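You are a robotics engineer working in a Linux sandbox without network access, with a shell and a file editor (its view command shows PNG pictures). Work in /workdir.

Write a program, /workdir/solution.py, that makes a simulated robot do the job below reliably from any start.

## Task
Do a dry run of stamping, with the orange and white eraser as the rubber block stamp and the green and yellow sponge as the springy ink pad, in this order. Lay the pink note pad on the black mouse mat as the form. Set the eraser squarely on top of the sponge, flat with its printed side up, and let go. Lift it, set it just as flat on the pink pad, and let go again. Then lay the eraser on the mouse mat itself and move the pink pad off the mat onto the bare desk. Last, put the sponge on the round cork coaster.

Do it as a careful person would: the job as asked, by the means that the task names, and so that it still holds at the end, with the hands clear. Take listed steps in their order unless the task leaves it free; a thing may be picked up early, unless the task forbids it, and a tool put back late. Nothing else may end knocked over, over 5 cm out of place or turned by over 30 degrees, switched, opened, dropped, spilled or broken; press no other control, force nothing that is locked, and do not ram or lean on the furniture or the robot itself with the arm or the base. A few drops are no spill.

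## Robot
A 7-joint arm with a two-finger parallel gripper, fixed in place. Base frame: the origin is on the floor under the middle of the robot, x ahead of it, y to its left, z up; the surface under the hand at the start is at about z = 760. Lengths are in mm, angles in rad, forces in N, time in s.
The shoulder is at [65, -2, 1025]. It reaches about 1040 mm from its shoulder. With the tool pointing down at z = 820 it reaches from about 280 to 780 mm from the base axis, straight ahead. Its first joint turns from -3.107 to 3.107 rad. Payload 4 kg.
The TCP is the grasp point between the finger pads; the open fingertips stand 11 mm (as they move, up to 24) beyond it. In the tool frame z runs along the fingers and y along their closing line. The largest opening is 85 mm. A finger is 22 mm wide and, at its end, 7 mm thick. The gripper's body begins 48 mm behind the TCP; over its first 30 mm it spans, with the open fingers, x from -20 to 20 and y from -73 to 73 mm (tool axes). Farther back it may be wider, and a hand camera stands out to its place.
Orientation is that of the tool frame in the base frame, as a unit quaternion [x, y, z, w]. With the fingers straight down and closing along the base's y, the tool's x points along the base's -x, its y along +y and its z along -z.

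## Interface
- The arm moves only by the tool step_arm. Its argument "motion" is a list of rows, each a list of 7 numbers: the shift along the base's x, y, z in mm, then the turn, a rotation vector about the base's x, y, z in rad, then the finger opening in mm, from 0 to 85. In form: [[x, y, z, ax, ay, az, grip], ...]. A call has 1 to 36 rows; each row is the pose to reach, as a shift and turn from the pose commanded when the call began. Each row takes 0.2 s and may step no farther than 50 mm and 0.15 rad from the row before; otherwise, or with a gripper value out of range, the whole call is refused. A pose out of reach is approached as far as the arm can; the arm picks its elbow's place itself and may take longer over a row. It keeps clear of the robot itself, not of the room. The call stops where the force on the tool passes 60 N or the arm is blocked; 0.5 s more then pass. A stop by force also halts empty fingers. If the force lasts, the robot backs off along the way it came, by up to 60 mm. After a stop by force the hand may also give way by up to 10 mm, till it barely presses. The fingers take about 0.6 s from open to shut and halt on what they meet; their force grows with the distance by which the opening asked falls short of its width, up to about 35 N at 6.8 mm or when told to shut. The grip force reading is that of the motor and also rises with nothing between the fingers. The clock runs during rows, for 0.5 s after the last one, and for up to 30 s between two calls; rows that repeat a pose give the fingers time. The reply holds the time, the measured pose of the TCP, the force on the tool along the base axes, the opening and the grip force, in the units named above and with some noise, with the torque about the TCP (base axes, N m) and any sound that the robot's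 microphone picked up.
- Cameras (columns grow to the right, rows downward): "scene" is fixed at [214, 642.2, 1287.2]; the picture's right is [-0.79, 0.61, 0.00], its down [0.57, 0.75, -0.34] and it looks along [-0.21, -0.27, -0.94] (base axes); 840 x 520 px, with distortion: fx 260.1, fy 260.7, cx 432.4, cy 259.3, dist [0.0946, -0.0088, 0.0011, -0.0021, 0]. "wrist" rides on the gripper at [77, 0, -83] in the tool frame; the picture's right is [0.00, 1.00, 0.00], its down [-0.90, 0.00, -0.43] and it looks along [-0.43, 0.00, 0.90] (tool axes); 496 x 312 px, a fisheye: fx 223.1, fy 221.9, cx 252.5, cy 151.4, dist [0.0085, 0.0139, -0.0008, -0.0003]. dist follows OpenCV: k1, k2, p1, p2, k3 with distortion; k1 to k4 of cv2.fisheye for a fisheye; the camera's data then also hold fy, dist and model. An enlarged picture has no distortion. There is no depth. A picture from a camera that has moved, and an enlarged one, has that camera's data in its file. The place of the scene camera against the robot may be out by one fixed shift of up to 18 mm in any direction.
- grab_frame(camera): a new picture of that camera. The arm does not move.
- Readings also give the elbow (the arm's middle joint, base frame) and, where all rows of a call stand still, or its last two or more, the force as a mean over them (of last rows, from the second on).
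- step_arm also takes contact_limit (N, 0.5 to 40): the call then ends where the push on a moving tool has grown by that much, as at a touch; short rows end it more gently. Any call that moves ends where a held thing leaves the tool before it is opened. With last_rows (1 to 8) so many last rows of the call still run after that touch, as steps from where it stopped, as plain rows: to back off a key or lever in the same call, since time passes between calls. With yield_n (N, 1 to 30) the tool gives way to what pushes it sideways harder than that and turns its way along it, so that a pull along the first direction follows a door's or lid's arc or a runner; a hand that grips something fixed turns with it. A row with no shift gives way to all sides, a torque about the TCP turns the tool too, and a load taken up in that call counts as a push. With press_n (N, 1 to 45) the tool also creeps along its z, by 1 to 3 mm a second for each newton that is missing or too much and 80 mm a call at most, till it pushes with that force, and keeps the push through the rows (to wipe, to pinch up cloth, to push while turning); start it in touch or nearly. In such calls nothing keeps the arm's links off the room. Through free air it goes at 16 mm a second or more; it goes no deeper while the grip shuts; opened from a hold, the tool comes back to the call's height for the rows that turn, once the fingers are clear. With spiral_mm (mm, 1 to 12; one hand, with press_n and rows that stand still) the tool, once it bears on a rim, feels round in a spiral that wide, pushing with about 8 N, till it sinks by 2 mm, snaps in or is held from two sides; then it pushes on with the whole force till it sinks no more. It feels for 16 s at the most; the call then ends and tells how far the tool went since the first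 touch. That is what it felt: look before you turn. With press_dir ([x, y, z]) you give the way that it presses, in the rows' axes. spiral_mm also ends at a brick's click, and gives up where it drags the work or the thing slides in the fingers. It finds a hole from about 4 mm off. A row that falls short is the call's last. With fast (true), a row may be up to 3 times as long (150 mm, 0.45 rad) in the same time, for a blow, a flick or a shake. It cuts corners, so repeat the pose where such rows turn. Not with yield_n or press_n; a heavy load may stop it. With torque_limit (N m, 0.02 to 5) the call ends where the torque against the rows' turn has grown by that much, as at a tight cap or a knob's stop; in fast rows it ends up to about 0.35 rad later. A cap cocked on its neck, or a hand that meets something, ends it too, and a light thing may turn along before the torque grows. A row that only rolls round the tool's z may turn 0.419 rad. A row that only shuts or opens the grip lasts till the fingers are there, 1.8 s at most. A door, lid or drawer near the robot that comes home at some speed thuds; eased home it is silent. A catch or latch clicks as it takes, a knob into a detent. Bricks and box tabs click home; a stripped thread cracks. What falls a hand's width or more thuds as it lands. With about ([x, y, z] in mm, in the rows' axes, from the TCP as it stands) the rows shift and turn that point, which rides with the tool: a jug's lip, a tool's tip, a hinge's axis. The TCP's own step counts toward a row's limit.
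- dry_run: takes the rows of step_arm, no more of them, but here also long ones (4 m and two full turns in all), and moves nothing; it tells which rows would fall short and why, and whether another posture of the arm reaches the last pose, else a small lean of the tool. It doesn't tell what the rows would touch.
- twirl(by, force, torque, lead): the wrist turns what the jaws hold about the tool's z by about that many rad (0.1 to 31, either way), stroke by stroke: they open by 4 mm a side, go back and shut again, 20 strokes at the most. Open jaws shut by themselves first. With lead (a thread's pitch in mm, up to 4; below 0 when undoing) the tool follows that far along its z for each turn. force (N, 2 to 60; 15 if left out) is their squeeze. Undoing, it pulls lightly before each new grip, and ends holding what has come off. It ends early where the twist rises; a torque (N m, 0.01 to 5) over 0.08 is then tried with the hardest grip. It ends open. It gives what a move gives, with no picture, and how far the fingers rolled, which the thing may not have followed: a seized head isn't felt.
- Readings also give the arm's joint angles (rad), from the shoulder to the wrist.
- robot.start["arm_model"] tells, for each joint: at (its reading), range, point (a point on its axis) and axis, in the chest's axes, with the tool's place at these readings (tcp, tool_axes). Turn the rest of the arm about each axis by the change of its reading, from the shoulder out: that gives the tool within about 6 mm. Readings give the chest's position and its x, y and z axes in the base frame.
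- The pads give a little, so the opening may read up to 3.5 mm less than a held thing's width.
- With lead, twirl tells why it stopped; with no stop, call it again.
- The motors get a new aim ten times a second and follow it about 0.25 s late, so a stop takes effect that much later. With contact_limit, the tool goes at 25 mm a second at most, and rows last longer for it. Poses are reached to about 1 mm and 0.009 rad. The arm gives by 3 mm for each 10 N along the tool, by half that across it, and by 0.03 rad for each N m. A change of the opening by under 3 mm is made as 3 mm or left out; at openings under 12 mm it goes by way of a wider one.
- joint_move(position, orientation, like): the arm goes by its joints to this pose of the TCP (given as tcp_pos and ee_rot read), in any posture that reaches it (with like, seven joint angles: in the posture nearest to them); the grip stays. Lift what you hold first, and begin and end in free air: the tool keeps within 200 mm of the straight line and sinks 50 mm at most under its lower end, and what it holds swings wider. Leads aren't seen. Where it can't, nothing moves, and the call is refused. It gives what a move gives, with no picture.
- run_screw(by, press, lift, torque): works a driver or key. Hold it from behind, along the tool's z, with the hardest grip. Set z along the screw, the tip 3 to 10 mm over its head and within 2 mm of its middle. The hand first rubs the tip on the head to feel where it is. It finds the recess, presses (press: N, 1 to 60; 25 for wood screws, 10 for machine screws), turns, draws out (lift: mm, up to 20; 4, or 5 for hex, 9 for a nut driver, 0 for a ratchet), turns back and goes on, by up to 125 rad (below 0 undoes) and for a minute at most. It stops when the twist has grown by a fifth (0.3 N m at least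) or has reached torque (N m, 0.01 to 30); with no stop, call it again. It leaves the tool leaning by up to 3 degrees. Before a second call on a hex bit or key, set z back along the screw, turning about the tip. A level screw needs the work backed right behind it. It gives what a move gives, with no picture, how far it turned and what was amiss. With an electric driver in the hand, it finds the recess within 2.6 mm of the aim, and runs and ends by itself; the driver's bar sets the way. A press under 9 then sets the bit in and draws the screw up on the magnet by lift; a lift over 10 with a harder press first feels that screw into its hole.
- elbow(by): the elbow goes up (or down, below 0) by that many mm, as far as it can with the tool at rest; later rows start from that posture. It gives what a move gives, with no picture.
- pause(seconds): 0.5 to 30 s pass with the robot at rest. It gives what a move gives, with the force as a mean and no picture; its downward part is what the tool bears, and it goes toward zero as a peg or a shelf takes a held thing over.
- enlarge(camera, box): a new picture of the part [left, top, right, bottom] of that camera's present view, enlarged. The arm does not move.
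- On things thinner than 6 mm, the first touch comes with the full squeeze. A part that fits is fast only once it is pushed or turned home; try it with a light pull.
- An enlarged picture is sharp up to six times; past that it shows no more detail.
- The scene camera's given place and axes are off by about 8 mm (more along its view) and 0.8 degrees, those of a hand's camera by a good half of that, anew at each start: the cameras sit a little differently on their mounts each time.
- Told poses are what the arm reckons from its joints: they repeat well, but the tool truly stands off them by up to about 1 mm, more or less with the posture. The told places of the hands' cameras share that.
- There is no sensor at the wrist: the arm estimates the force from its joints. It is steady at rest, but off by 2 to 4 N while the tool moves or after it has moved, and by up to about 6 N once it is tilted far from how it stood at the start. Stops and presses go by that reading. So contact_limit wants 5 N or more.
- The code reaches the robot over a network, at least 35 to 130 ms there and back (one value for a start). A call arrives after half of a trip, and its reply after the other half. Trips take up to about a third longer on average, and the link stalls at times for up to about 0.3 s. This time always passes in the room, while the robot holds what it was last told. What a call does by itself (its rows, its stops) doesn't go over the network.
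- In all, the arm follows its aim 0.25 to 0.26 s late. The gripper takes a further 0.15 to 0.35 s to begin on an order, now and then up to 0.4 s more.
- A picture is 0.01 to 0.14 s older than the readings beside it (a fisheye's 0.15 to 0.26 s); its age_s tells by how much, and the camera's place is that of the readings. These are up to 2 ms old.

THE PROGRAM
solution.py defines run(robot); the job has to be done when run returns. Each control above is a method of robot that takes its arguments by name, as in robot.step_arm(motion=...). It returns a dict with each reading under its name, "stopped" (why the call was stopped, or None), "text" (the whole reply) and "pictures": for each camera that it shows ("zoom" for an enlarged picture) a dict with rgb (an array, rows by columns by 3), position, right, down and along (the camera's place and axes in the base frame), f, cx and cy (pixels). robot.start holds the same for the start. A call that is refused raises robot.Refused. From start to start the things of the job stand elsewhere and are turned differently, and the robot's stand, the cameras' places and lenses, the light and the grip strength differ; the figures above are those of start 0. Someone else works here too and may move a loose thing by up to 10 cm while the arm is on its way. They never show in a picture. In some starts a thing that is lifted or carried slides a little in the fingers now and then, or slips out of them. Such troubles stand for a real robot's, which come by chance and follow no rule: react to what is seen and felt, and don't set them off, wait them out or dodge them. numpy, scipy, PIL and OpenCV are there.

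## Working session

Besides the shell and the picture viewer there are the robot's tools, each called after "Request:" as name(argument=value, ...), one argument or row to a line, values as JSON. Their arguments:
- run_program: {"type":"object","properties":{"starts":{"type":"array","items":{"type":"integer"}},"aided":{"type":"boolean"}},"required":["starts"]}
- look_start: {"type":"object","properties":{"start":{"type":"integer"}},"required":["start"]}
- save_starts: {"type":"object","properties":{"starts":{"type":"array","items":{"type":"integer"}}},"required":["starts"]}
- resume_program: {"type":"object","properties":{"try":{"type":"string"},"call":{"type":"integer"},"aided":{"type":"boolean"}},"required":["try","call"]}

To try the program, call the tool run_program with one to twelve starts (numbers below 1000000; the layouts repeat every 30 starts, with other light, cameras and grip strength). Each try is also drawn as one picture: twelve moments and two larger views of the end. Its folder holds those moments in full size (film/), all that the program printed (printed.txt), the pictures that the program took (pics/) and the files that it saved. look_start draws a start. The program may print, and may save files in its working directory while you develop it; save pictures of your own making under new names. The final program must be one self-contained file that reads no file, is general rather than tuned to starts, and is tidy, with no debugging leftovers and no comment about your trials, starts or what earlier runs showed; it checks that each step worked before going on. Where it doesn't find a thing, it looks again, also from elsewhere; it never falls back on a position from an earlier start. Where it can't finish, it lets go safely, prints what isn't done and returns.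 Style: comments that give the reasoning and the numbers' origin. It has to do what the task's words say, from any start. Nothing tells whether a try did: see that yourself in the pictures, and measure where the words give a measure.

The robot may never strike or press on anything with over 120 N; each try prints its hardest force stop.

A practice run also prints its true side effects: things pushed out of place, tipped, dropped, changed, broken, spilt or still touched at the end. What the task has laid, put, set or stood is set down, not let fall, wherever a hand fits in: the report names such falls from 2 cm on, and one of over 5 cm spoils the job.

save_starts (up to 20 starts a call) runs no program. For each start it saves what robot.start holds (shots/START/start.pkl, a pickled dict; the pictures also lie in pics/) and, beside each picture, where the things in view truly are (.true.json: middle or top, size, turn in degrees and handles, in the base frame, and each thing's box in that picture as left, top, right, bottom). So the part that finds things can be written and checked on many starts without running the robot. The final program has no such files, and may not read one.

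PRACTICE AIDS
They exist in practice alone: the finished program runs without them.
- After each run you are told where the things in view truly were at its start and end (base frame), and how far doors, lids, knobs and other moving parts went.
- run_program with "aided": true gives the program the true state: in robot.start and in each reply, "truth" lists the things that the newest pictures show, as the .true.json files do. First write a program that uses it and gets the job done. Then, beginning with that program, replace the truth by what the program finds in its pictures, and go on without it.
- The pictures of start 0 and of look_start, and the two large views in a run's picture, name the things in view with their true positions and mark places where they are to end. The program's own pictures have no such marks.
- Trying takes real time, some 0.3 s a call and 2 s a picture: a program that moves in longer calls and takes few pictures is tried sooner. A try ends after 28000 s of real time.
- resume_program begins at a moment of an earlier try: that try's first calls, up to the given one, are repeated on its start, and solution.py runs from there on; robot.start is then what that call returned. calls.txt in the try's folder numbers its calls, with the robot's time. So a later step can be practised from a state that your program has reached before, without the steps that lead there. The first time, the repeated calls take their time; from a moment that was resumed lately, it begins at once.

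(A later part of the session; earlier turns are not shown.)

```bash
cd /workdir; f() { awk "/INJECTED \(.$2/{f=1} f" runs/039_start$1/out.txt | cut -c1-190 | sed 's/ F=.*q=[^]]*]//; s/stopped in row.*/STOP/' | grep -v "free_hand\|look_over rows" | head -$3; echo =====; }; f 169 sponge 42; f 170 sponge 36; f 165 sponge 18;  f 171 "eraser., .note" 16
```

```text
PRINT Mishap: INJECTED ('sponge', 'coaster') at [ 50. 198.  77.]
  [165] ELBOW dt=1.6 [ 1.6  0.8  0.8  1.5  0.1  0.8 -1.3] -> [ 1.4  0.7  0.4  1.5  0.4  0.8 -1.6] 
  [167] PIC 47 find/look_over
      sees (0.3s) 
      coaster True [-460.   68.    0.] yaw=0 err=[7.4 0.  0.9] tilt=0
  [169] PIC 48 find/look_over
      sees (0.5s) sponge [ 60. 274.   0.] yaw=123 err=[ 11.7   3.2 -16.1] tilt=None; note pad [ 4. 45.  0.] yaw=90 err=[ 0.7 -1.4  0.9] tilt=0; eraser [278. 162.   3.] yaw=-0 err=[ 1.5 -1.  
    plan (0.3s) sponge->coaster width=66.0 lean=0.45 toolyaw=90 place=[-460.   68.    6.] yaw=90 stretch=608
  [170] t=322 transfer/pick rows=8 z=871.2 w=82.8 f=0.1 
  [171] t=326 transfer/pick rows=14 z=836.0 w=82.8 f=0.0 
  [172] PIC 49 transfer/pick
      sees (0.4s) sponge [ 60. 274.   0.] yaw=123 err=[ 11.7   3.2 -16.1] tilt=None
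  [173] t=328 transfer/pick rows=4 z=836.0 w=82.8 f=0.1 
  [174] t=332 transfer/pick rows=19 z=790.2 w=82.8 f=0.1 
  [175] t=334 transfer/pick rows=1 z=791.0 w=46.8 f=5.4 
  [176] t=336 transfer/pick rows=5 z=804.0 w=46.8 f=6.0 
  [177] t=342 bring/carry rows=28 z=837.2 w=46.8 f=5.4 
  [178] PIC 50 transfer/bring
      sees (0.2s) 
      coaster True [-460.   68.    0.] yaw=0 err=[7.4 0.  0.9] tilt=0
    plan (0.3s) sponge->coaster width=66.0 lean=0.45 toolyaw=90 place=[-460.   68.    6.] yaw=90 stretch=608
  [179] t=346 bring/carry rows=11 z=809.9 w=46.8 f=4.8 
  [180] PIC 51 transfer/bring
      sees (0.1s) 
    plan (0.2s) sponge->coaster width=66.0 lean=0.45 toolyaw=90 place=[-460.   68.    6.] yaw=90 stretch=608
  [181] t=348 bring/carry rows=4 z=810.0 w=46.8 f=5.3 
  [182] t=350 transfer/set_down rows=10 z=797.7 w=46.8 f=5.6 
  [183] t=352 transfer/set_down rows=1 z=797.2 w=82.0 f=0.0 
  [184] t=354 transfer/set_down rows=7 z=879.0 w=82.0 f=0.0 
  [185] PIC 52 transfer
      sees (0.3s) sponge [-486.   29.    6.] yaw=97 err=[ 0.8 -0.1  0.9] tilt=None
      coaster True [-460.   68.    0.] yaw=0 err=[7.4 0.  0.9] tilt=0
  [187] PIC 53 holds_good/look_over
      sees (0.4s) sponge [-486.   30.    6.] yaw=97 err=[1.9 0.1 0.9] tilt=None
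      coaster True [-460.   68.    0.] yaw=0 err=[7.4 0.  0.9] tilt=0
  [189] PIC 54 holds_good/look_over
      sees (0.4s) sponge [-486.   30.    6.] yaw=97 err=[2.2 0.1 0.9] tilt=None
      coaster True [-460.   68.    0.] yaw=0 err=[7.4 0.  0.9] tilt=0
PRINT Mishap: the sponge does not lie as it should on the coaster
  [191] PIC 55 find/look_over
      sees (0.3s) sponge [-486.   30.    6.] yaw=97 err=[1.9 0.2 0.9] tilt=None
      coaster True [-460.   68.    0.] yaw=0 err=[7.4 0.  0.9] tilt=0
=====
PRINT Mishap: INJECTED ('sponge', 'coaster') at [-340.  204.   75.]
  [164] PIC 45 find/look_over
      sees (0.4s) sponge [-334.  190.    0.] yaw=99 err=[ -1.3  -8.7 -35.5] tilt=None
      coaster True [-444.  326.    0.] yaw=0 err=[ 7.  -3.9  0.5] tilt=0
  [166] PIC 46 find/look_over
      sees (0.3s) sponge [-345.  187.    0.] yaw=100 err=[-11.5  -3.1 -35.5] tilt=None
    plan (0.2s) sponge->coaster width=66.0 lean=0.61 toolyaw=105 place=[-444.  326.    6.] yaw=105 stretch=711
  [167] t=324 transfer/pick rows=7 z=870.6 w=82.4 f=0.1 
  [168] t=328 transfer/pick rows=17 z=835.1 w=82.4 f=0.2 
  [169] PIC 47 transfer/pick
      sees (0.4s) sponge [-326.  184.    0.] yaw=99 err=[  0.2 -18.7 -35.5] tilt=None
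PRINT Mishap: the sponge is no longer where it was
  [172] PIC 48 find/look_over
      sees (0.4s) sponge [-334.  190.    0.] yaw=99 err=[ -1.3  -8.8 -35.5] tilt=None
      coaster True [-444.  326.    0.] yaw=0 err=[ 7.  -3.9  0.5] tilt=0
  [174] PIC 49 find/look_over
      sees (0.3s) sponge [-345.  187.    0.] yaw=100 err=[-11.6  -3.3 -35.5] tilt=None
    plan (0.2s) sponge->coaster width=66.0 lean=0.61 toolyaw=105 place=[-444.  326.    6.] yaw=105 stretch=711
  [175] t=338 transfer/pick rows=7 z=870.9 w=82.4 f=0.0 
  [176] t=342 transfer/pick rows=17 z=835.8 w=82.4 f=0.1 
  [177] PIC 50 transfer/pick
      sees (0.4s) sponge [-325.  184.    0.] yaw=99 err=[  1.8 -19.3 -35.5] tilt=None
PRINT Mishap: the sponge is no longer where it was
  [180] PIC 51 find/look_over
      sees (0.3s) sponge [-334.  190.    0.] yaw=99 err=[ -0.9  -9.1 -35.5] tilt=None
      coaster True [-444.  326.    0.] yaw=0 err=[ 7.  -3.9  0.5] tilt=0
  [182] PIC 52 find/look_over
      sees (0.4s) sponge [-345.  187.    0.] yaw=100 err=[-10.6  -3.1 -35.5] tilt=None
    plan (0.2s) sponge->coaster width=66.0 lean=0.61 toolyaw=105 place=[-444.  326.    6.] yaw=105 stretch=711
  [183] t=351 transfer/pick rows=7 z=870.5 w=82.4 f=0.0 
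  [184] t=355 transfer/pick rows=17 z=835.7 w=82.4 f=0.1 
  [185] PIC 53 transfer/pick
      sees (0.4s) sponge [-344.  181.    0.] yaw=99 err=[-14.1  -8.6 -35.5] tilt=None
  [186] t=357 transfer/pick rows=4 z=835.9 w=82.4 f=0.1 
  [187] t=360 transfer/pick rows=19 z=806.8 w=82.8 f=0.7 STOP
PRINT Mishap: the fingers met something beside the sponge
=====
PRINT Mishap: INJECTED ('sponge', 'coaster') at [-413.  117.   75.]
  [176] PIC 51 find/look_over
      sees (0.3s) sponge [-398.  124.    6.] yaw=99 err=[  1.1   5.2 -10.1] tilt=None
      coaster True [-438.  120.    0.] yaw=0 err=[ 6.3 -4.6  0.9] tilt=0
  [178] PIC 52 find/look_over
      sees (0.4s) sponge [-398.  124.    6.] yaw=99 err=[  1.1   5.2 -10.1] tilt=None
    plan (0.3s) sponge->coaster width=66.0 lean=0.61 toolyaw=105 place=[-438.  120.    6.] yaw=105 stretch=560
  [179] t=337 transfer/pick rows=8 z=870.9 w=82.1 f=0.1 
  [180] t=341 transfer/pick rows=15 z=841.4 w=82.1 f=0.1 
  [181] PIC 53 transfer/pick
      sees (0.4s) sponge [-398.  124.    6.] yaw=99 err=[  1.1   5.2 -10.1] tilt=None
  [182] t=343 transfer/pick rows=4 z=842.3 w=82.1 f=0.0 
  [183] t=347 transfer/pick rows=19 z=803.6 w=82.4 f=0.7 STOP
PRINT Mishap: the fingers met something beside the sponge
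  [186] PIC 54 find/look_over
      sees (0.3s) sponge [-398.  124.    6.] yaw=99 err=[  1.1   5.2 -10.1] tilt=None
      coaster True [-438.  120.    0.] yaw=0 err=[ 6.3 -4.6  0.9] tilt=0
  [188] PIC 55 find/look_over
=====
PRINT Mishap: INJECTED ('eraser', 'note pad') at [295. 105.  53.]
  [98] PIC 30 find/look_over
      sees (0.4s) sponge [299. 238.   3.] yaw=180 err=[-1.1 -0.2  0.2] tilt=None; note pad [281.  86.   3.] yaw=180 err=[-0.3 -0.9  0.2] tilt=0; eraser [302. 139.   3.] yaw=-56 err=[ 2.3  0.
  [100] PIC 31 find/look_over
      sees (0.3s) sponge [301. 237.   3.] yaw=180 err=[-0.5 -1.9  0.2] tilt=None; note pad [281.  86.   3.] yaw=180 err=[-0.3 -0.9  0.2] tilt=0; eraser [301. 138.   3.] yaw=-59 err=[ 0.6  0.
    plan (0.2s) eraser->note pad width=22.0 lean=0.00 toolyaw=90 place=[281.  86.  13.] yaw=-90 stretch=490
  [101] t=198 transfer/pick rows=11 z=869.8 w=38.0 f=0.0 
  [102] t=202 transfer/pick rows=15 z=814.7 w=38.0 f=0.0 
  [103] PIC 32 transfer/pick
      sees (0.5s) sponge [301. 237.   3.] yaw=180 err=[-0.5 -1.9  0.2] tilt=None; note pad [281.  86.   3.] yaw=180 err=[-0.3 -0.9  0.2] tilt=0; eraser [301. 137.   3.] yaw=-58 err=[ 0.2 -0.
  [104] t=204 transfer/pick rows=4 z=813.7 w=38.0 f=0.0 
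  [105] t=206 transfer/pick rows=12 z=795.6 w=38.0 f=0.2 STOP
PRINT Mishap: the fingers met something beside the eraser
  [108] PIC 33 find/look_over
      sees (0.5s) sponge [301. 237.   3.] yaw=180 err=[-0.5 -1.9  0.2] tilt=None; note pad [281.  86.   3.] yaw=180 err=[-0.2 -0.8  0.2] tilt=0; eraser [302. 139.   3.] yaw=-56 err=[ 2.5  0.
  [110] PIC 34 find/look_over
=====
```

```bash
cd /workdir; ls; ls dev; wc -l dev/main.py
```

```text
dev
pics
runs
shots
solution.py
start0
aided1.py
armlib.py
audit.py
build.py
cast.pkl
col.py
ed.py
er.pkl
final_017.py
final_021.py
final_025.py
final_027.py
final_035.py
final_037.py
lg.sh
m0.png
m1.png
m2.png
m3.png
m4.png
main.py
main_016.py
main_017.py
maps.py
mkresume.py
mont.py
mounts.pkl
off.py
probe_drop.py
probe_sd.py
rel.py
shim.py
sm.py
summ.py
summ2.py
t1.py
t10.py
t11.py
t12.py
t13.py
t14.py
t15.py
t16.py
t17.py
t18.py
t19.py
t2.py
t20.py
t21.py
t22.py
t23.py
t24.py
t25.py
t26.py
t3.py
t30.py
t4.py
t5.py
t6.py
t7.py
t8.py
t9.py
tiles.py
v.png
v2.png
vis.py
1161 dev/main.py
```

```bash
cd /workdir; sed -n 1,420p dev/main.py
```

```text
"""A dry run of stamping: pad to mat, eraser to sponge, pad and mat, pad to desk, sponge to coaster.

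Everything is found through the hand camera, which is first calibrated on the note pad. The pictures
are gathered in a height map of the desk, and grips, places and routes are chosen on that map. Each
step is looked at afterwards and done again if it did not come off.

Lengths are in mm and angles in rad, in the robot's base frame unless a comment says otherwise.
"""
from collections import namedtuple
from contextlib import suppress

import cv2
import numpy as np
from scipy import ndimage, sparse
from scipy.optimize import least_squares
from scipy.spatial.transform import Rotation


class Mishap(Exception):
    """Something went wrong that another attempt may put right."""


# ------------------------------------------------------------------------------------- geometry

UP = np.array([0.0, 0.0, 1.0])
QUARTER = np.pi / 2


def wrap(angle, period=2 * np.pi):
    return (angle + period / 2) % period - period / 2


def spin(yaw):
    return Rotation.from_rotvec(yaw * UP).as_matrix()


def grid(*axes):
    return np.stack(np.meshgrid(*axes, indexing="ij"), -1).astype(float)


def disc(diameter):
    return cv2.getStructuringElement(cv2.MORPH_ELLIPSE, (int(diameter) | 1,) * 2)


def morph(mask, operation, diameter):
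    return cv2.morphologyEx(mask.astype(np.uint8), operation, disc(diameter)) > 0


class Pose(namedtuple("Pose", "pos axes")):
    """A place, and axes as the columns of a matrix."""

    def apply(self, points):
        return self.pos + points @ self.axes.T

    def local(self, points):
        return (points - self.pos) @ self.axes

    def then(self, other):
        return Pose(self.apply(other.pos), self.axes @ other.axes)

    def inverse(self):
        return Pose(self.local(np.zeros(3)), self.axes.T)

    def shifted(self, by):
        return Pose(self.pos + by, self.axes)

    def distance(self, other):
        return np.linalg.norm((self.pos - other.pos)[:2])

    @property
    def yaw(self):
        return np.arctan2(self.axes[1, 0], self.axes[0, 0])


# --------------------------------------------------------------------------------------- seeing

# Parts of the hand camera's 496 x 312 picture to enlarge: all of it, what lies ahead of the fingers,
# what lies about them, and the very middle.
WIDE, AHEAD, CLOSE, NARROW = [0, 0, 496, 312], [70, 0, 435, 190], [115, 15, 390, 290], [160, 60, 345, 245]


def white_balance(view, pad):
    """Gains that give the desk top its usual colour. Round the pad, it is the brightest and yellowest thing."""
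    around = pad.apply(grid(*[np.arange(-150, 151, 3)] * 2, [0])[:, :, 0])
    r, g, b = cv2.split(cv2.GaussianBlur(view.sample(view.rgb, around), (0, 0), 1.0) + 2)
    red, blue = np.log(r / g), np.log(b / g)
    wood = (red > -0.15) & (red < 0.5) & (blue < -0.25) & (blue > -0.8) & (r < 250)
    if not wood.any():
        return np.ones(3)
    wood &= g >= 0.95 * np.percentile(g[wood], 95)
    wood &= blue <= np.percentile(blue[wood], 40)
    return np.exp([0.19 - np.median(red[wood]), 0, -0.45 - np.median(blue[wood])])


class View:
    """An enlarged, hence undistorted, picture of the hand camera."""

    def __init__(self, picture, mount, gains):
        self.rgb = picture["rgb"].astype(np.float32)
        self.f, self.centre = picture["f"], np.array([picture["cx"], picture["cy"]])
        self.told = Pose(np.array(picture["position"]),
                         np.column_stack([picture[axis] for axis in ("right", "down", "along")]))
        self.correct(mount)
        smooth = cv2.GaussianBlur(self.rgb, (0, 0), 1.0) + 2
        self.clipped = smooth[..., 0] > 252     # overexposed, so that gains would mean nothing
        self.r, self.g, self.b = cv2.split(np.where(self.clipped[..., None], smooth, smooth * np.float32(gains)))
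        # Log ratios of the colours change little with shadow and exposure.
        self.red, self.blue = np.log(self.r / self.g), np.log(self.b / self.g)
        # The desk top is the brightest yellowish thing about, so it gives the scale of brightness.
        self.yellowish = (((self.red > 0.05) | self.clipped) & (self.red < 0.45)
                          & (self.blue < -0.3) & (self.blue > -0.75))
        self.light = self.g / np.percentile(self.g[self.yellowish] if self.yellowish.any() else self.g, 95)

    def correct(self, mount):
        """Allow for how the camera truly sits: a shift and a rotation vector in its own axes."""
        self.camera = self.told.then(Pose(mount[:3], Rotation.from_rotvec(mount[3:]).as_matrix()))

    def project(self, points):
        ahead = self.camera.local(points)
        return ahead[..., :2] / np.maximum(ahead[..., 2:], 1.0) * self.f + self.centre

    def rays(self, pixels):
        return np.column_stack([(pixels - self.centre) / self.f, np.ones(len(pixels))]) @ self.camera.axes.T

    def onto(self, pixels, z):
        """The points at height z that these pixels show."""
        rays = self.rays(pixels)
        return self.camera.pos + rays * (z - self.camera.pos[2]) / np.minimum(rays[:, 2:], -1e-3)

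    def sample(self, image, points):
        """The image's values at a 2-d array of points; 0 outside the picture."""
        at = self.project(points).astype(np.float32)
        return cv2.remap(image.astype(np.float32), at[..., 0], at[..., 1], cv2.INTER_LINEAR)

    def grain(self, point):
        """The size of a pixel at that point."""
        return np.linalg.norm(point - self.camera.pos) / self.f


# Colours as (red, blue) log ratios: desk and cork (0.2, -0.48), floor (0.1, -0.1), pad (0.3, 0.05),
# sleeve (0.6, -1), sponge (-0.35, -0.3). The mat has a fifth of the desk's brightness.
def wooden(view):
    return view.yellowish & (view.light > 0.35)


def black(view):
    return view.light < 0.35


def orange(view):
    # The glossy sleeve mirrors white and purple light, but stays redder than wood or pad.
    return (((view.red > 0.39) & (view.red < 1.1) & (view.blue < np.minimum(2 * view.red - 1, 0.15)) & (view.g > 14))
            | (view.clipped & (view.red > 0.28) & (view.blue < -0.5)))


def green(view):
    return (view.red < -0.13) & (view.red > -0.9) & (view.blue < -0.13)


def pink(view):
    # Glare washes the paper out; differences of the colours survive that better than their ratios.
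    # Among dark things it is overexposed, and is then told from desk and floor by its blue alone.
    red, blue = view.r - view.g, view.b - view.g
    return (((red + blue > np.minimum(26, 0.28 * view.g)) & (blue > -0.25 * red) & (blue < 0.9 * red)
             & (view.red < 0.65) & (view.g > 35)) | (view.clipped & (blue > -1)))


class Thing:
    """A flat thing. Its pose is the middle of its underside, with x along its length.

    It is known by the coloured part of its top: `face` is the size of that, `shift` its place along
    x and `corner` the radius of its corners. `squeeze` is how far below its width the fingers are
    asked to shut, and `lean` the lean of the tool that suits it best.
    """

    def __init__(self, name, size, colour, face=None, shift=0.0, corner=0.0, squeeze=7.0, lean=0.0):
        self.name, self.size, self.colour = name, np.array(size, float), colour
        self.squeeze, self.lean, self.height = squeeze, lean, size[2]
        self.face = np.array(face or size[:2], float)
        self.middle = np.array([shift, 0, self.height])
        self.sole = grid(*(np.linspace(-side / 2, side / 2, 7) for side in size[:2]), [0]).reshape(-1, 3)
        # Sixteen points on the straight part of each edge of the face, and their outward normals.
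        self.normals = np.repeat([[1.0, 0, 0], [-1, 0, 0], [0, 1, 0], [0, -1, 0]], 16, axis=0)
        half = np.r_[self.face / 2, 0]
        along = np.cross(UP, self.normals) * np.tile(np.linspace(-1, 1, 16), 4)[:, None]
        self.rim = self.middle + self.normals * half + along * (half - corner - 2)


# The sizes are those measured on the things. The fingers reach their full force 7 mm under a rigid
# thing's width; the sponge holds with about 7 N when squashed by a third. Upright fingers hold a thin
# thing with the whole width of their tips; the coaster is so far off that the sponge's have to lean.
PAD = Thing("note pad", (76, 76, 10), pink)
ERASER = Thing("eraser", (62, 22, 12), orange, face=(38, 22.4), shift=-11)
SPONGE = Thing("sponge", (96, 66, 32), green, face=(94.6, 65), corner=7, squeeze=22, lean=0.61)
MAT = Thing("mouse mat", (320, 274, 3), black, corner=20)
COASTER = Thing("coaster", (100, 100, 6), wooden)
DESK = Thing("bare desk", (0, 0, 0), wooden)

# `fit` is the share of the rim at which an edge was seen; `edges` are those pixels, for all the rim.
Sighting = namedtuple("Sighting", "pose fit edges seen")


def find_edges(view, thing, pose, colour, reach):
    """Across each rim point, the innermost strong edge within `reach` that has the colour inside.

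    An edge farther out would be the foot of a side or a shadow.
    """
    pixel = view.grain(pose.pos)
    steps = np.arange(-reach - 4 * pixel, reach + 4 * pixel, pixel / 3)
    lines = pose.apply(thing.rim[:, None] + steps[:, None] * thing.normals[:, None])
    slope = ndimage.gaussian_filter1d(view.sample(view.rgb, lines), 2.5, axis=1, order=1, mode="nearest")
    slope = np.linalg.norm(slope, axis=2)
    inside = np.roll(view.sample(colour, lines), 9, axis=1) > 0.5       # three pixels farther in
    peaks = (inside & (slope >= np.roll(slope, 1, 1)) & (slope > np.roll(slope, -1, 1))
             & (np.abs(steps) < reach + pixel) & (slope > 0.6))
    strength = np.where(peaks, slope, 0)
    first = (strength > 0.5 * strength.max(1, keepdims=True)).argmax(1)
    return view.project(lines[np.arange(len(first)), first]), peaks.any(1)


def misfit(view, thing, pose, edges):
    """How far outside the rim each edge pixel lies, in the plane of the face."""
    eye, rays = pose.local(view.camera.pos), view.rays(edges) @ pose.axes
    hits = eye + rays * (thing.height - eye[2]) / rays[:, 2:]
    return ((hits - thing.rim) * thing.normals).sum(1)


def track(view, thing, guess, height_doubt=2.0):
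    """Fit the level face to the picture's edges, from a guess that is a few mm off at most."""
    doubt, colour = np.array([20, 20, height_doubt, 0.3]), thing.colour(view)

    def posed(x):
        return Pose(guess.pos + x[:3] * doubt[:3], spin(guess.yaw + x[3] * doubt[3]))

    def residuals(x):
        off = misfit(view, thing, posed(x), edges)[seen]
        return np.r_[off / np.sqrt(1 + 4 * np.abs(off) / reach), 0.4 * x]      # stray edges count less

    x = np.zeros(4)
    for reach in (1.5 + 0.06 * thing.face[1], 0.8 + 0.03 * thing.face[1], 1.2):
        edges, seen = find_edges(view, thing, posed(x), colour, reach)
        x = least_squares(residuals, x, method="lm").x
    pose = posed(x)
    seen &= np.abs(misfit(view, thing, pose, edges)) < 0.4 + view.grain(pose.pos)
    # The colour has to fill the face and to end at its rim; a patch of lit keys does neither.
    inner, outer = view.sample(colour, pose.apply(np.array([
        thing.middle + 0.6 * (thing.rim - thing.middle), thing.rim + (4 + thing.height / 2) * thing.normals])))
    return Sighting(pose, seen.mean() * (inner.mean() > 0.5 > outer.mean()), edges, seen)


def guesses(view, thing, level):
    """Poses to fit from, for each patch of the thing's colour, if it lay at height `level`."""
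    patches = morph(thing.colour(view), cv2.MORPH_OPEN, 3).astype(np.uint8)
    for outline in cv2.findContours(patches, cv2.RETR_EXTERNAL, cv2.CHAIN_APPROX_SIMPLE)[0]:
        if cv2.contourArea(outline) < 25:
            continue
        points = view.onto(outline[:, 0].astype(float), level + thing.height)
        middle, sides, degrees = cv2.minAreaRect(points[:, :2].astype(np.float32))
        yaw = np.radians(degrees) + QUARTER * (sides[1] > sides[0])
        missing = thing.face - sorted(sides, reverse=True)
        if (np.abs(missing) > 0.55 * thing.face).any():
            continue
        patch = Pose(np.r_[middle, level + thing.height], spin(yaw))
        if thing is ERASER:
            # Its x points to the white end, which is much bluer than anything that it may lie on.
            ends = np.outer([1, -1], np.linspace(23, 36, 9))[..., None] * [1, 0, 0]
            white = view.sample(view.b * (view.red < 0.22) * (view.blue > -0.3), patch.apply(ends)).mean(1)
            patch = Pose(patch.pos, spin(yaw + np.pi * white.argmax()))
        # A patch of the wrong size is partly hidden or takes in a side: one of its corners is true.
        for shift in grid(*([-m / 2, m / 2] if abs(m) > 5 else [0] for m in missing), [0]).reshape(-1, 3):
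            yield Pose(patch.apply(shift - thing.middle), patch.axes)


def has_white_end(view, pose):
    """Whether bare rubber shows beside the sleeve: in any light it is less red by 0.4, and bluer."""
    patch = grid(np.linspace(-7, 7, 8), np.linspace(-8, 8, 5), [0]).reshape(-1, 3) + ERASER.middle
    both = pose.apply(np.array([patch, patch + [ERASER.size[0] / 2, 0, 0]]))
    red, blue = (np.diff(np.median(view.sample(ratio, both), axis=1))[0] for ratio in (view.red, view.blue))
    return red < -0.35 and blue > 0.1


def best_sighting(view, thing, poses, height_doubt=2.0):
    """The best fit from these poses, or None if not even two sides' worth of edge is there."""
    sightings = [track(view, thing, pose, height_doubt) for pose in poses]
    good = [s for s in sightings if s.fit > 0.45 and (thing is not ERASER or has_white_end(view, s.pose))]
    return max(good, key=lambda s: s.fit, default=None)


def confirms(view, thing, pose):
    """Whether a partly hidden thing is where it should be: a piece of an edge each way will do."""
    sighting = track(view, thing, pose, height_doubt=4)
    # Print and grain make edges too, so only those count at which the colour ends.
    ends = view.sample(thing.colour(view), sighting.pose.apply(thing.rim + 5 * thing.normals)[None])[0] < 0.5
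    return sighting.pose.distance(pose) < 6 and (sighting.seen & ends).reshape(2, -1).sum(1).min() >= 4


def shows_print(view, pose):
    """Whether the top of the sleeve bears letters: strokes under 6 mm wide, a quarter darker than it."""
    top = grid(np.arange(-16, 16, 0.3), np.arange(-8, 8, 0.3), [0])[:, :, 0] + ERASER.middle
    red = np.log(view.sample(cv2.GaussianBlur(view.rgb[..., 0], (0, 0), 0.7), pose.apply(top)) + 5)
    return np.percentile(cv2.morphologyEx(red, cv2.MORPH_BLACKHAT, disc(6 / 0.3)), 92) > 0.08


def solve_mount(views, sightings, level=None):
    """Find how the camera sits on the hand from views of the note pad, and the desk's height with it.

    Returns the mount, the pad's pose and the rms misfit. The mount is off by some 5 mm and 0.01 rad.
    """
    doubt = np.array([5, 5, 5, 0.01, 0.01, 0.01])
    first = sightings[0].pose

    def residuals(x):
        parts = [x[:6], [0 if level is None else 10 * (x[8] - level)]]
        for view, sighting in zip(views, sightings):
            view.correct(x[:6] * doubt)
            alike = wrap(x[9] - sighting.pose.yaw, QUARTER)         # the pad is square
            pose = Pose(x[6:9], spin(sighting.pose.yaw + alike))
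            parts.append(misfit(view, PAD, pose, sighting.edges)[sighting.seen] / 2)
        return np.concatenate(parts)

    fit = least_squares(residuals, np.r_[np.zeros(6), first.pos, first.yaw], x_scale="jac")
    return fit.x[:6] * doubt, Pose(fit.x[6:9], spin(fit.x[9])), 2 * np.sqrt(np.mean(fit.fun[7:] ** 2))


def front_edge(view, pad):
    """A frame on the desk's front edge, with y inward: the longest border of wood this side of the pad."""
    wood = morph(wooden(view), cv2.MORPH_OPEN, 3)
    border = np.argwhere(wood & ~morph(wood, cv2.MORPH_ERODE, 3))[:, ::-1].astype(float)
    points = view.onto(border, pad.pos[2]) - pad.pos
    points = points[np.linalg.norm(points, axis=1) < 500]
    inward = [spin(azimuth(pad.pos) + turn)[:, 0] for turn in np.arange(-1.1, 1.1, 0.008)]
    depths = np.arange(-300, 0, 3.0)
    votes = np.array([np.histogram(points @ normal, depths)[0] for normal in inward])
    which, row = np.unravel_index(votes.argmax(), votes.shape)
    line = points[np.abs(points @ inward[which] - depths[row] - 1.5) < 4]
    if len(line) < 100:
        raise Mishap("the desk's front edge is not to be seen")
    along = np.linalg.svd(line - line.mean(0), full_matrices=False)[2][0]
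    along *= np.sign(np.cross(UP, along) @ inward[which])
    foot = line.mean(0) - along * (line.mean(0) @ along)
    return Pose(pad.pos + foot, spin(np.arctan2(along[1], along[0])))


# ------------------------------------------------------------------------------------- the desk

class Desk:
    """A map of the desk top, and where the things of the job were last seen."""

    CELL = 2.0
    CORNER = np.array([-800.0, -100.0])     # of the map, in the frame of the front edge
    # What is not seen to be bare is taken to be as high as what stands there: the keyboard (32) on
    # the desk, the mouse (44) on the mat, the computer beyond the mat. Narrow marks are cables.
    ON_DESK, ON_MAT, BEYOND_MAT, CABLE = 33.0, 45.0, 450.0, 7.0
    # The monitor's screen hangs over the desk from this depth and height on; from BACK on lie its
    # foot, cables and other clutter, where the hand has no business.
    SCREEN_DEPTH, SCREEN_HEIGHT, BACK = 345.0, 165.0, 420.0

    def __init__(self, frame):
        self.frame, self.level = frame, frame.pos[2]
        self.local = grid(np.arange(self.CORNER[0], 800, self.CELL),
                          np.arange(self.CORNER[1], 500, self.CELL), [0])[:, :, 0]
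        self.points, self.depth = frame.apply(self.local), self.local[..., 1]
        self.bare_wood, self.bare_mat = np.zeros(self.depth.shape, bool), np.ones(self.depth.shape, bool)
        self.mouse, self.poses = self.ON_MAT, {}
        self.unseen = set()     # things that have left the hand and not been sighted since

    def cells(self, points):
        index = np.rint((self.frame.local(points)[..., :2] - self.CORNER) / self.CELL).astype(int)
        return tuple(np.moveaxis(np.clip(index, 0, np.array(self.depth.shape) - 1), -1, 0))

    def cover(self, thing, margin=0.0, pose=None):
        """The cells under a thing."""
        offset = np.abs((pose or self.poses[thing]).local(self.points)[..., :2])
        if thing is COASTER:
            return np.linalg.norm(offset, axis=-1) <= thing.size[0] / 2 + margin
        return (offset <= thing.size[:2] / 2 + margin).all(-1)

    def hidden(self, view, things):
        """The cells that these things keep the camera from seeing."""
        mask = np.zeros(self.depth.shape, np.uint8)
        for thing, pose in things.items():
            corners = pose.apply(np.vstack([thing.sole, thing.sole + thing.height * UP]))
            shade = self.cells(view.onto(view.project(corners), self.level + MAT.height))
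            cv2.fillConvexPoly(mask, cv2.convexHull(np.column_stack(shade[::-1]).astype(np.int32)), 1)
        return morph(mask, cv2.MORPH_DILATE, 10 / self.CELL)

    def beyond_mat(self):
        """How far each cell lies past the end of the mat that is away from the keyboard's side."""
        middle = self.frame.local(self.poses[MAT].pos)[0]
        return np.sign(middle) * (self.local[..., 0] - middle) - MAT.size[0] / 2

    def heights(self, without=()):
        """The height of each cell over the desk top; 0 also in front of the desk."""
        mat = self.cover(MAT)
        unknown = ~np.where(mat, self.bare_mat, self.bare_wood) & (self.depth > 0)
        heights = self.CABLE * morph(unknown, cv2.MORPH_OPEN, 5 / self.CELL)
        solid = np.select([mat, self.beyond_mat() > 0], [self.mouse, self.BEYOND_MAT], self.ON_DESK)
        heights = np.where(morph(unknown, cv2.MORPH_OPEN, 22 / self.CELL), solid, heights)
        return np.maximum(heights, self.known_heights(without)).astype(np.float32)

    def known_heights(self, without):
        """Those of the mat and the things of the job alone."""
        return np.max([self.cover(thing) * (pose.pos[2] + thing.height - self.level)
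                       for thing, pose in self.poses.items() if thing not in without], axis=0)

    def suppose(self, thing, pose):
        """Where to look for a thing that has left the hand."""
        self.poses[thing] = pose
        self.unseen.add(thing)

    def note(self, thing, pose):
        """Enter a sighting. A thing that lies low has nothing else under it."""
        self.poses[thing] = pose
        self.unseen.discard(thing)
        if pose.pos[2] < self.level + MAT.height + 1:
            under = self.cover(thing, 3)
            self.bare_wood |= under
            self.bare_mat |= under

    def see_wood(self, view):
```

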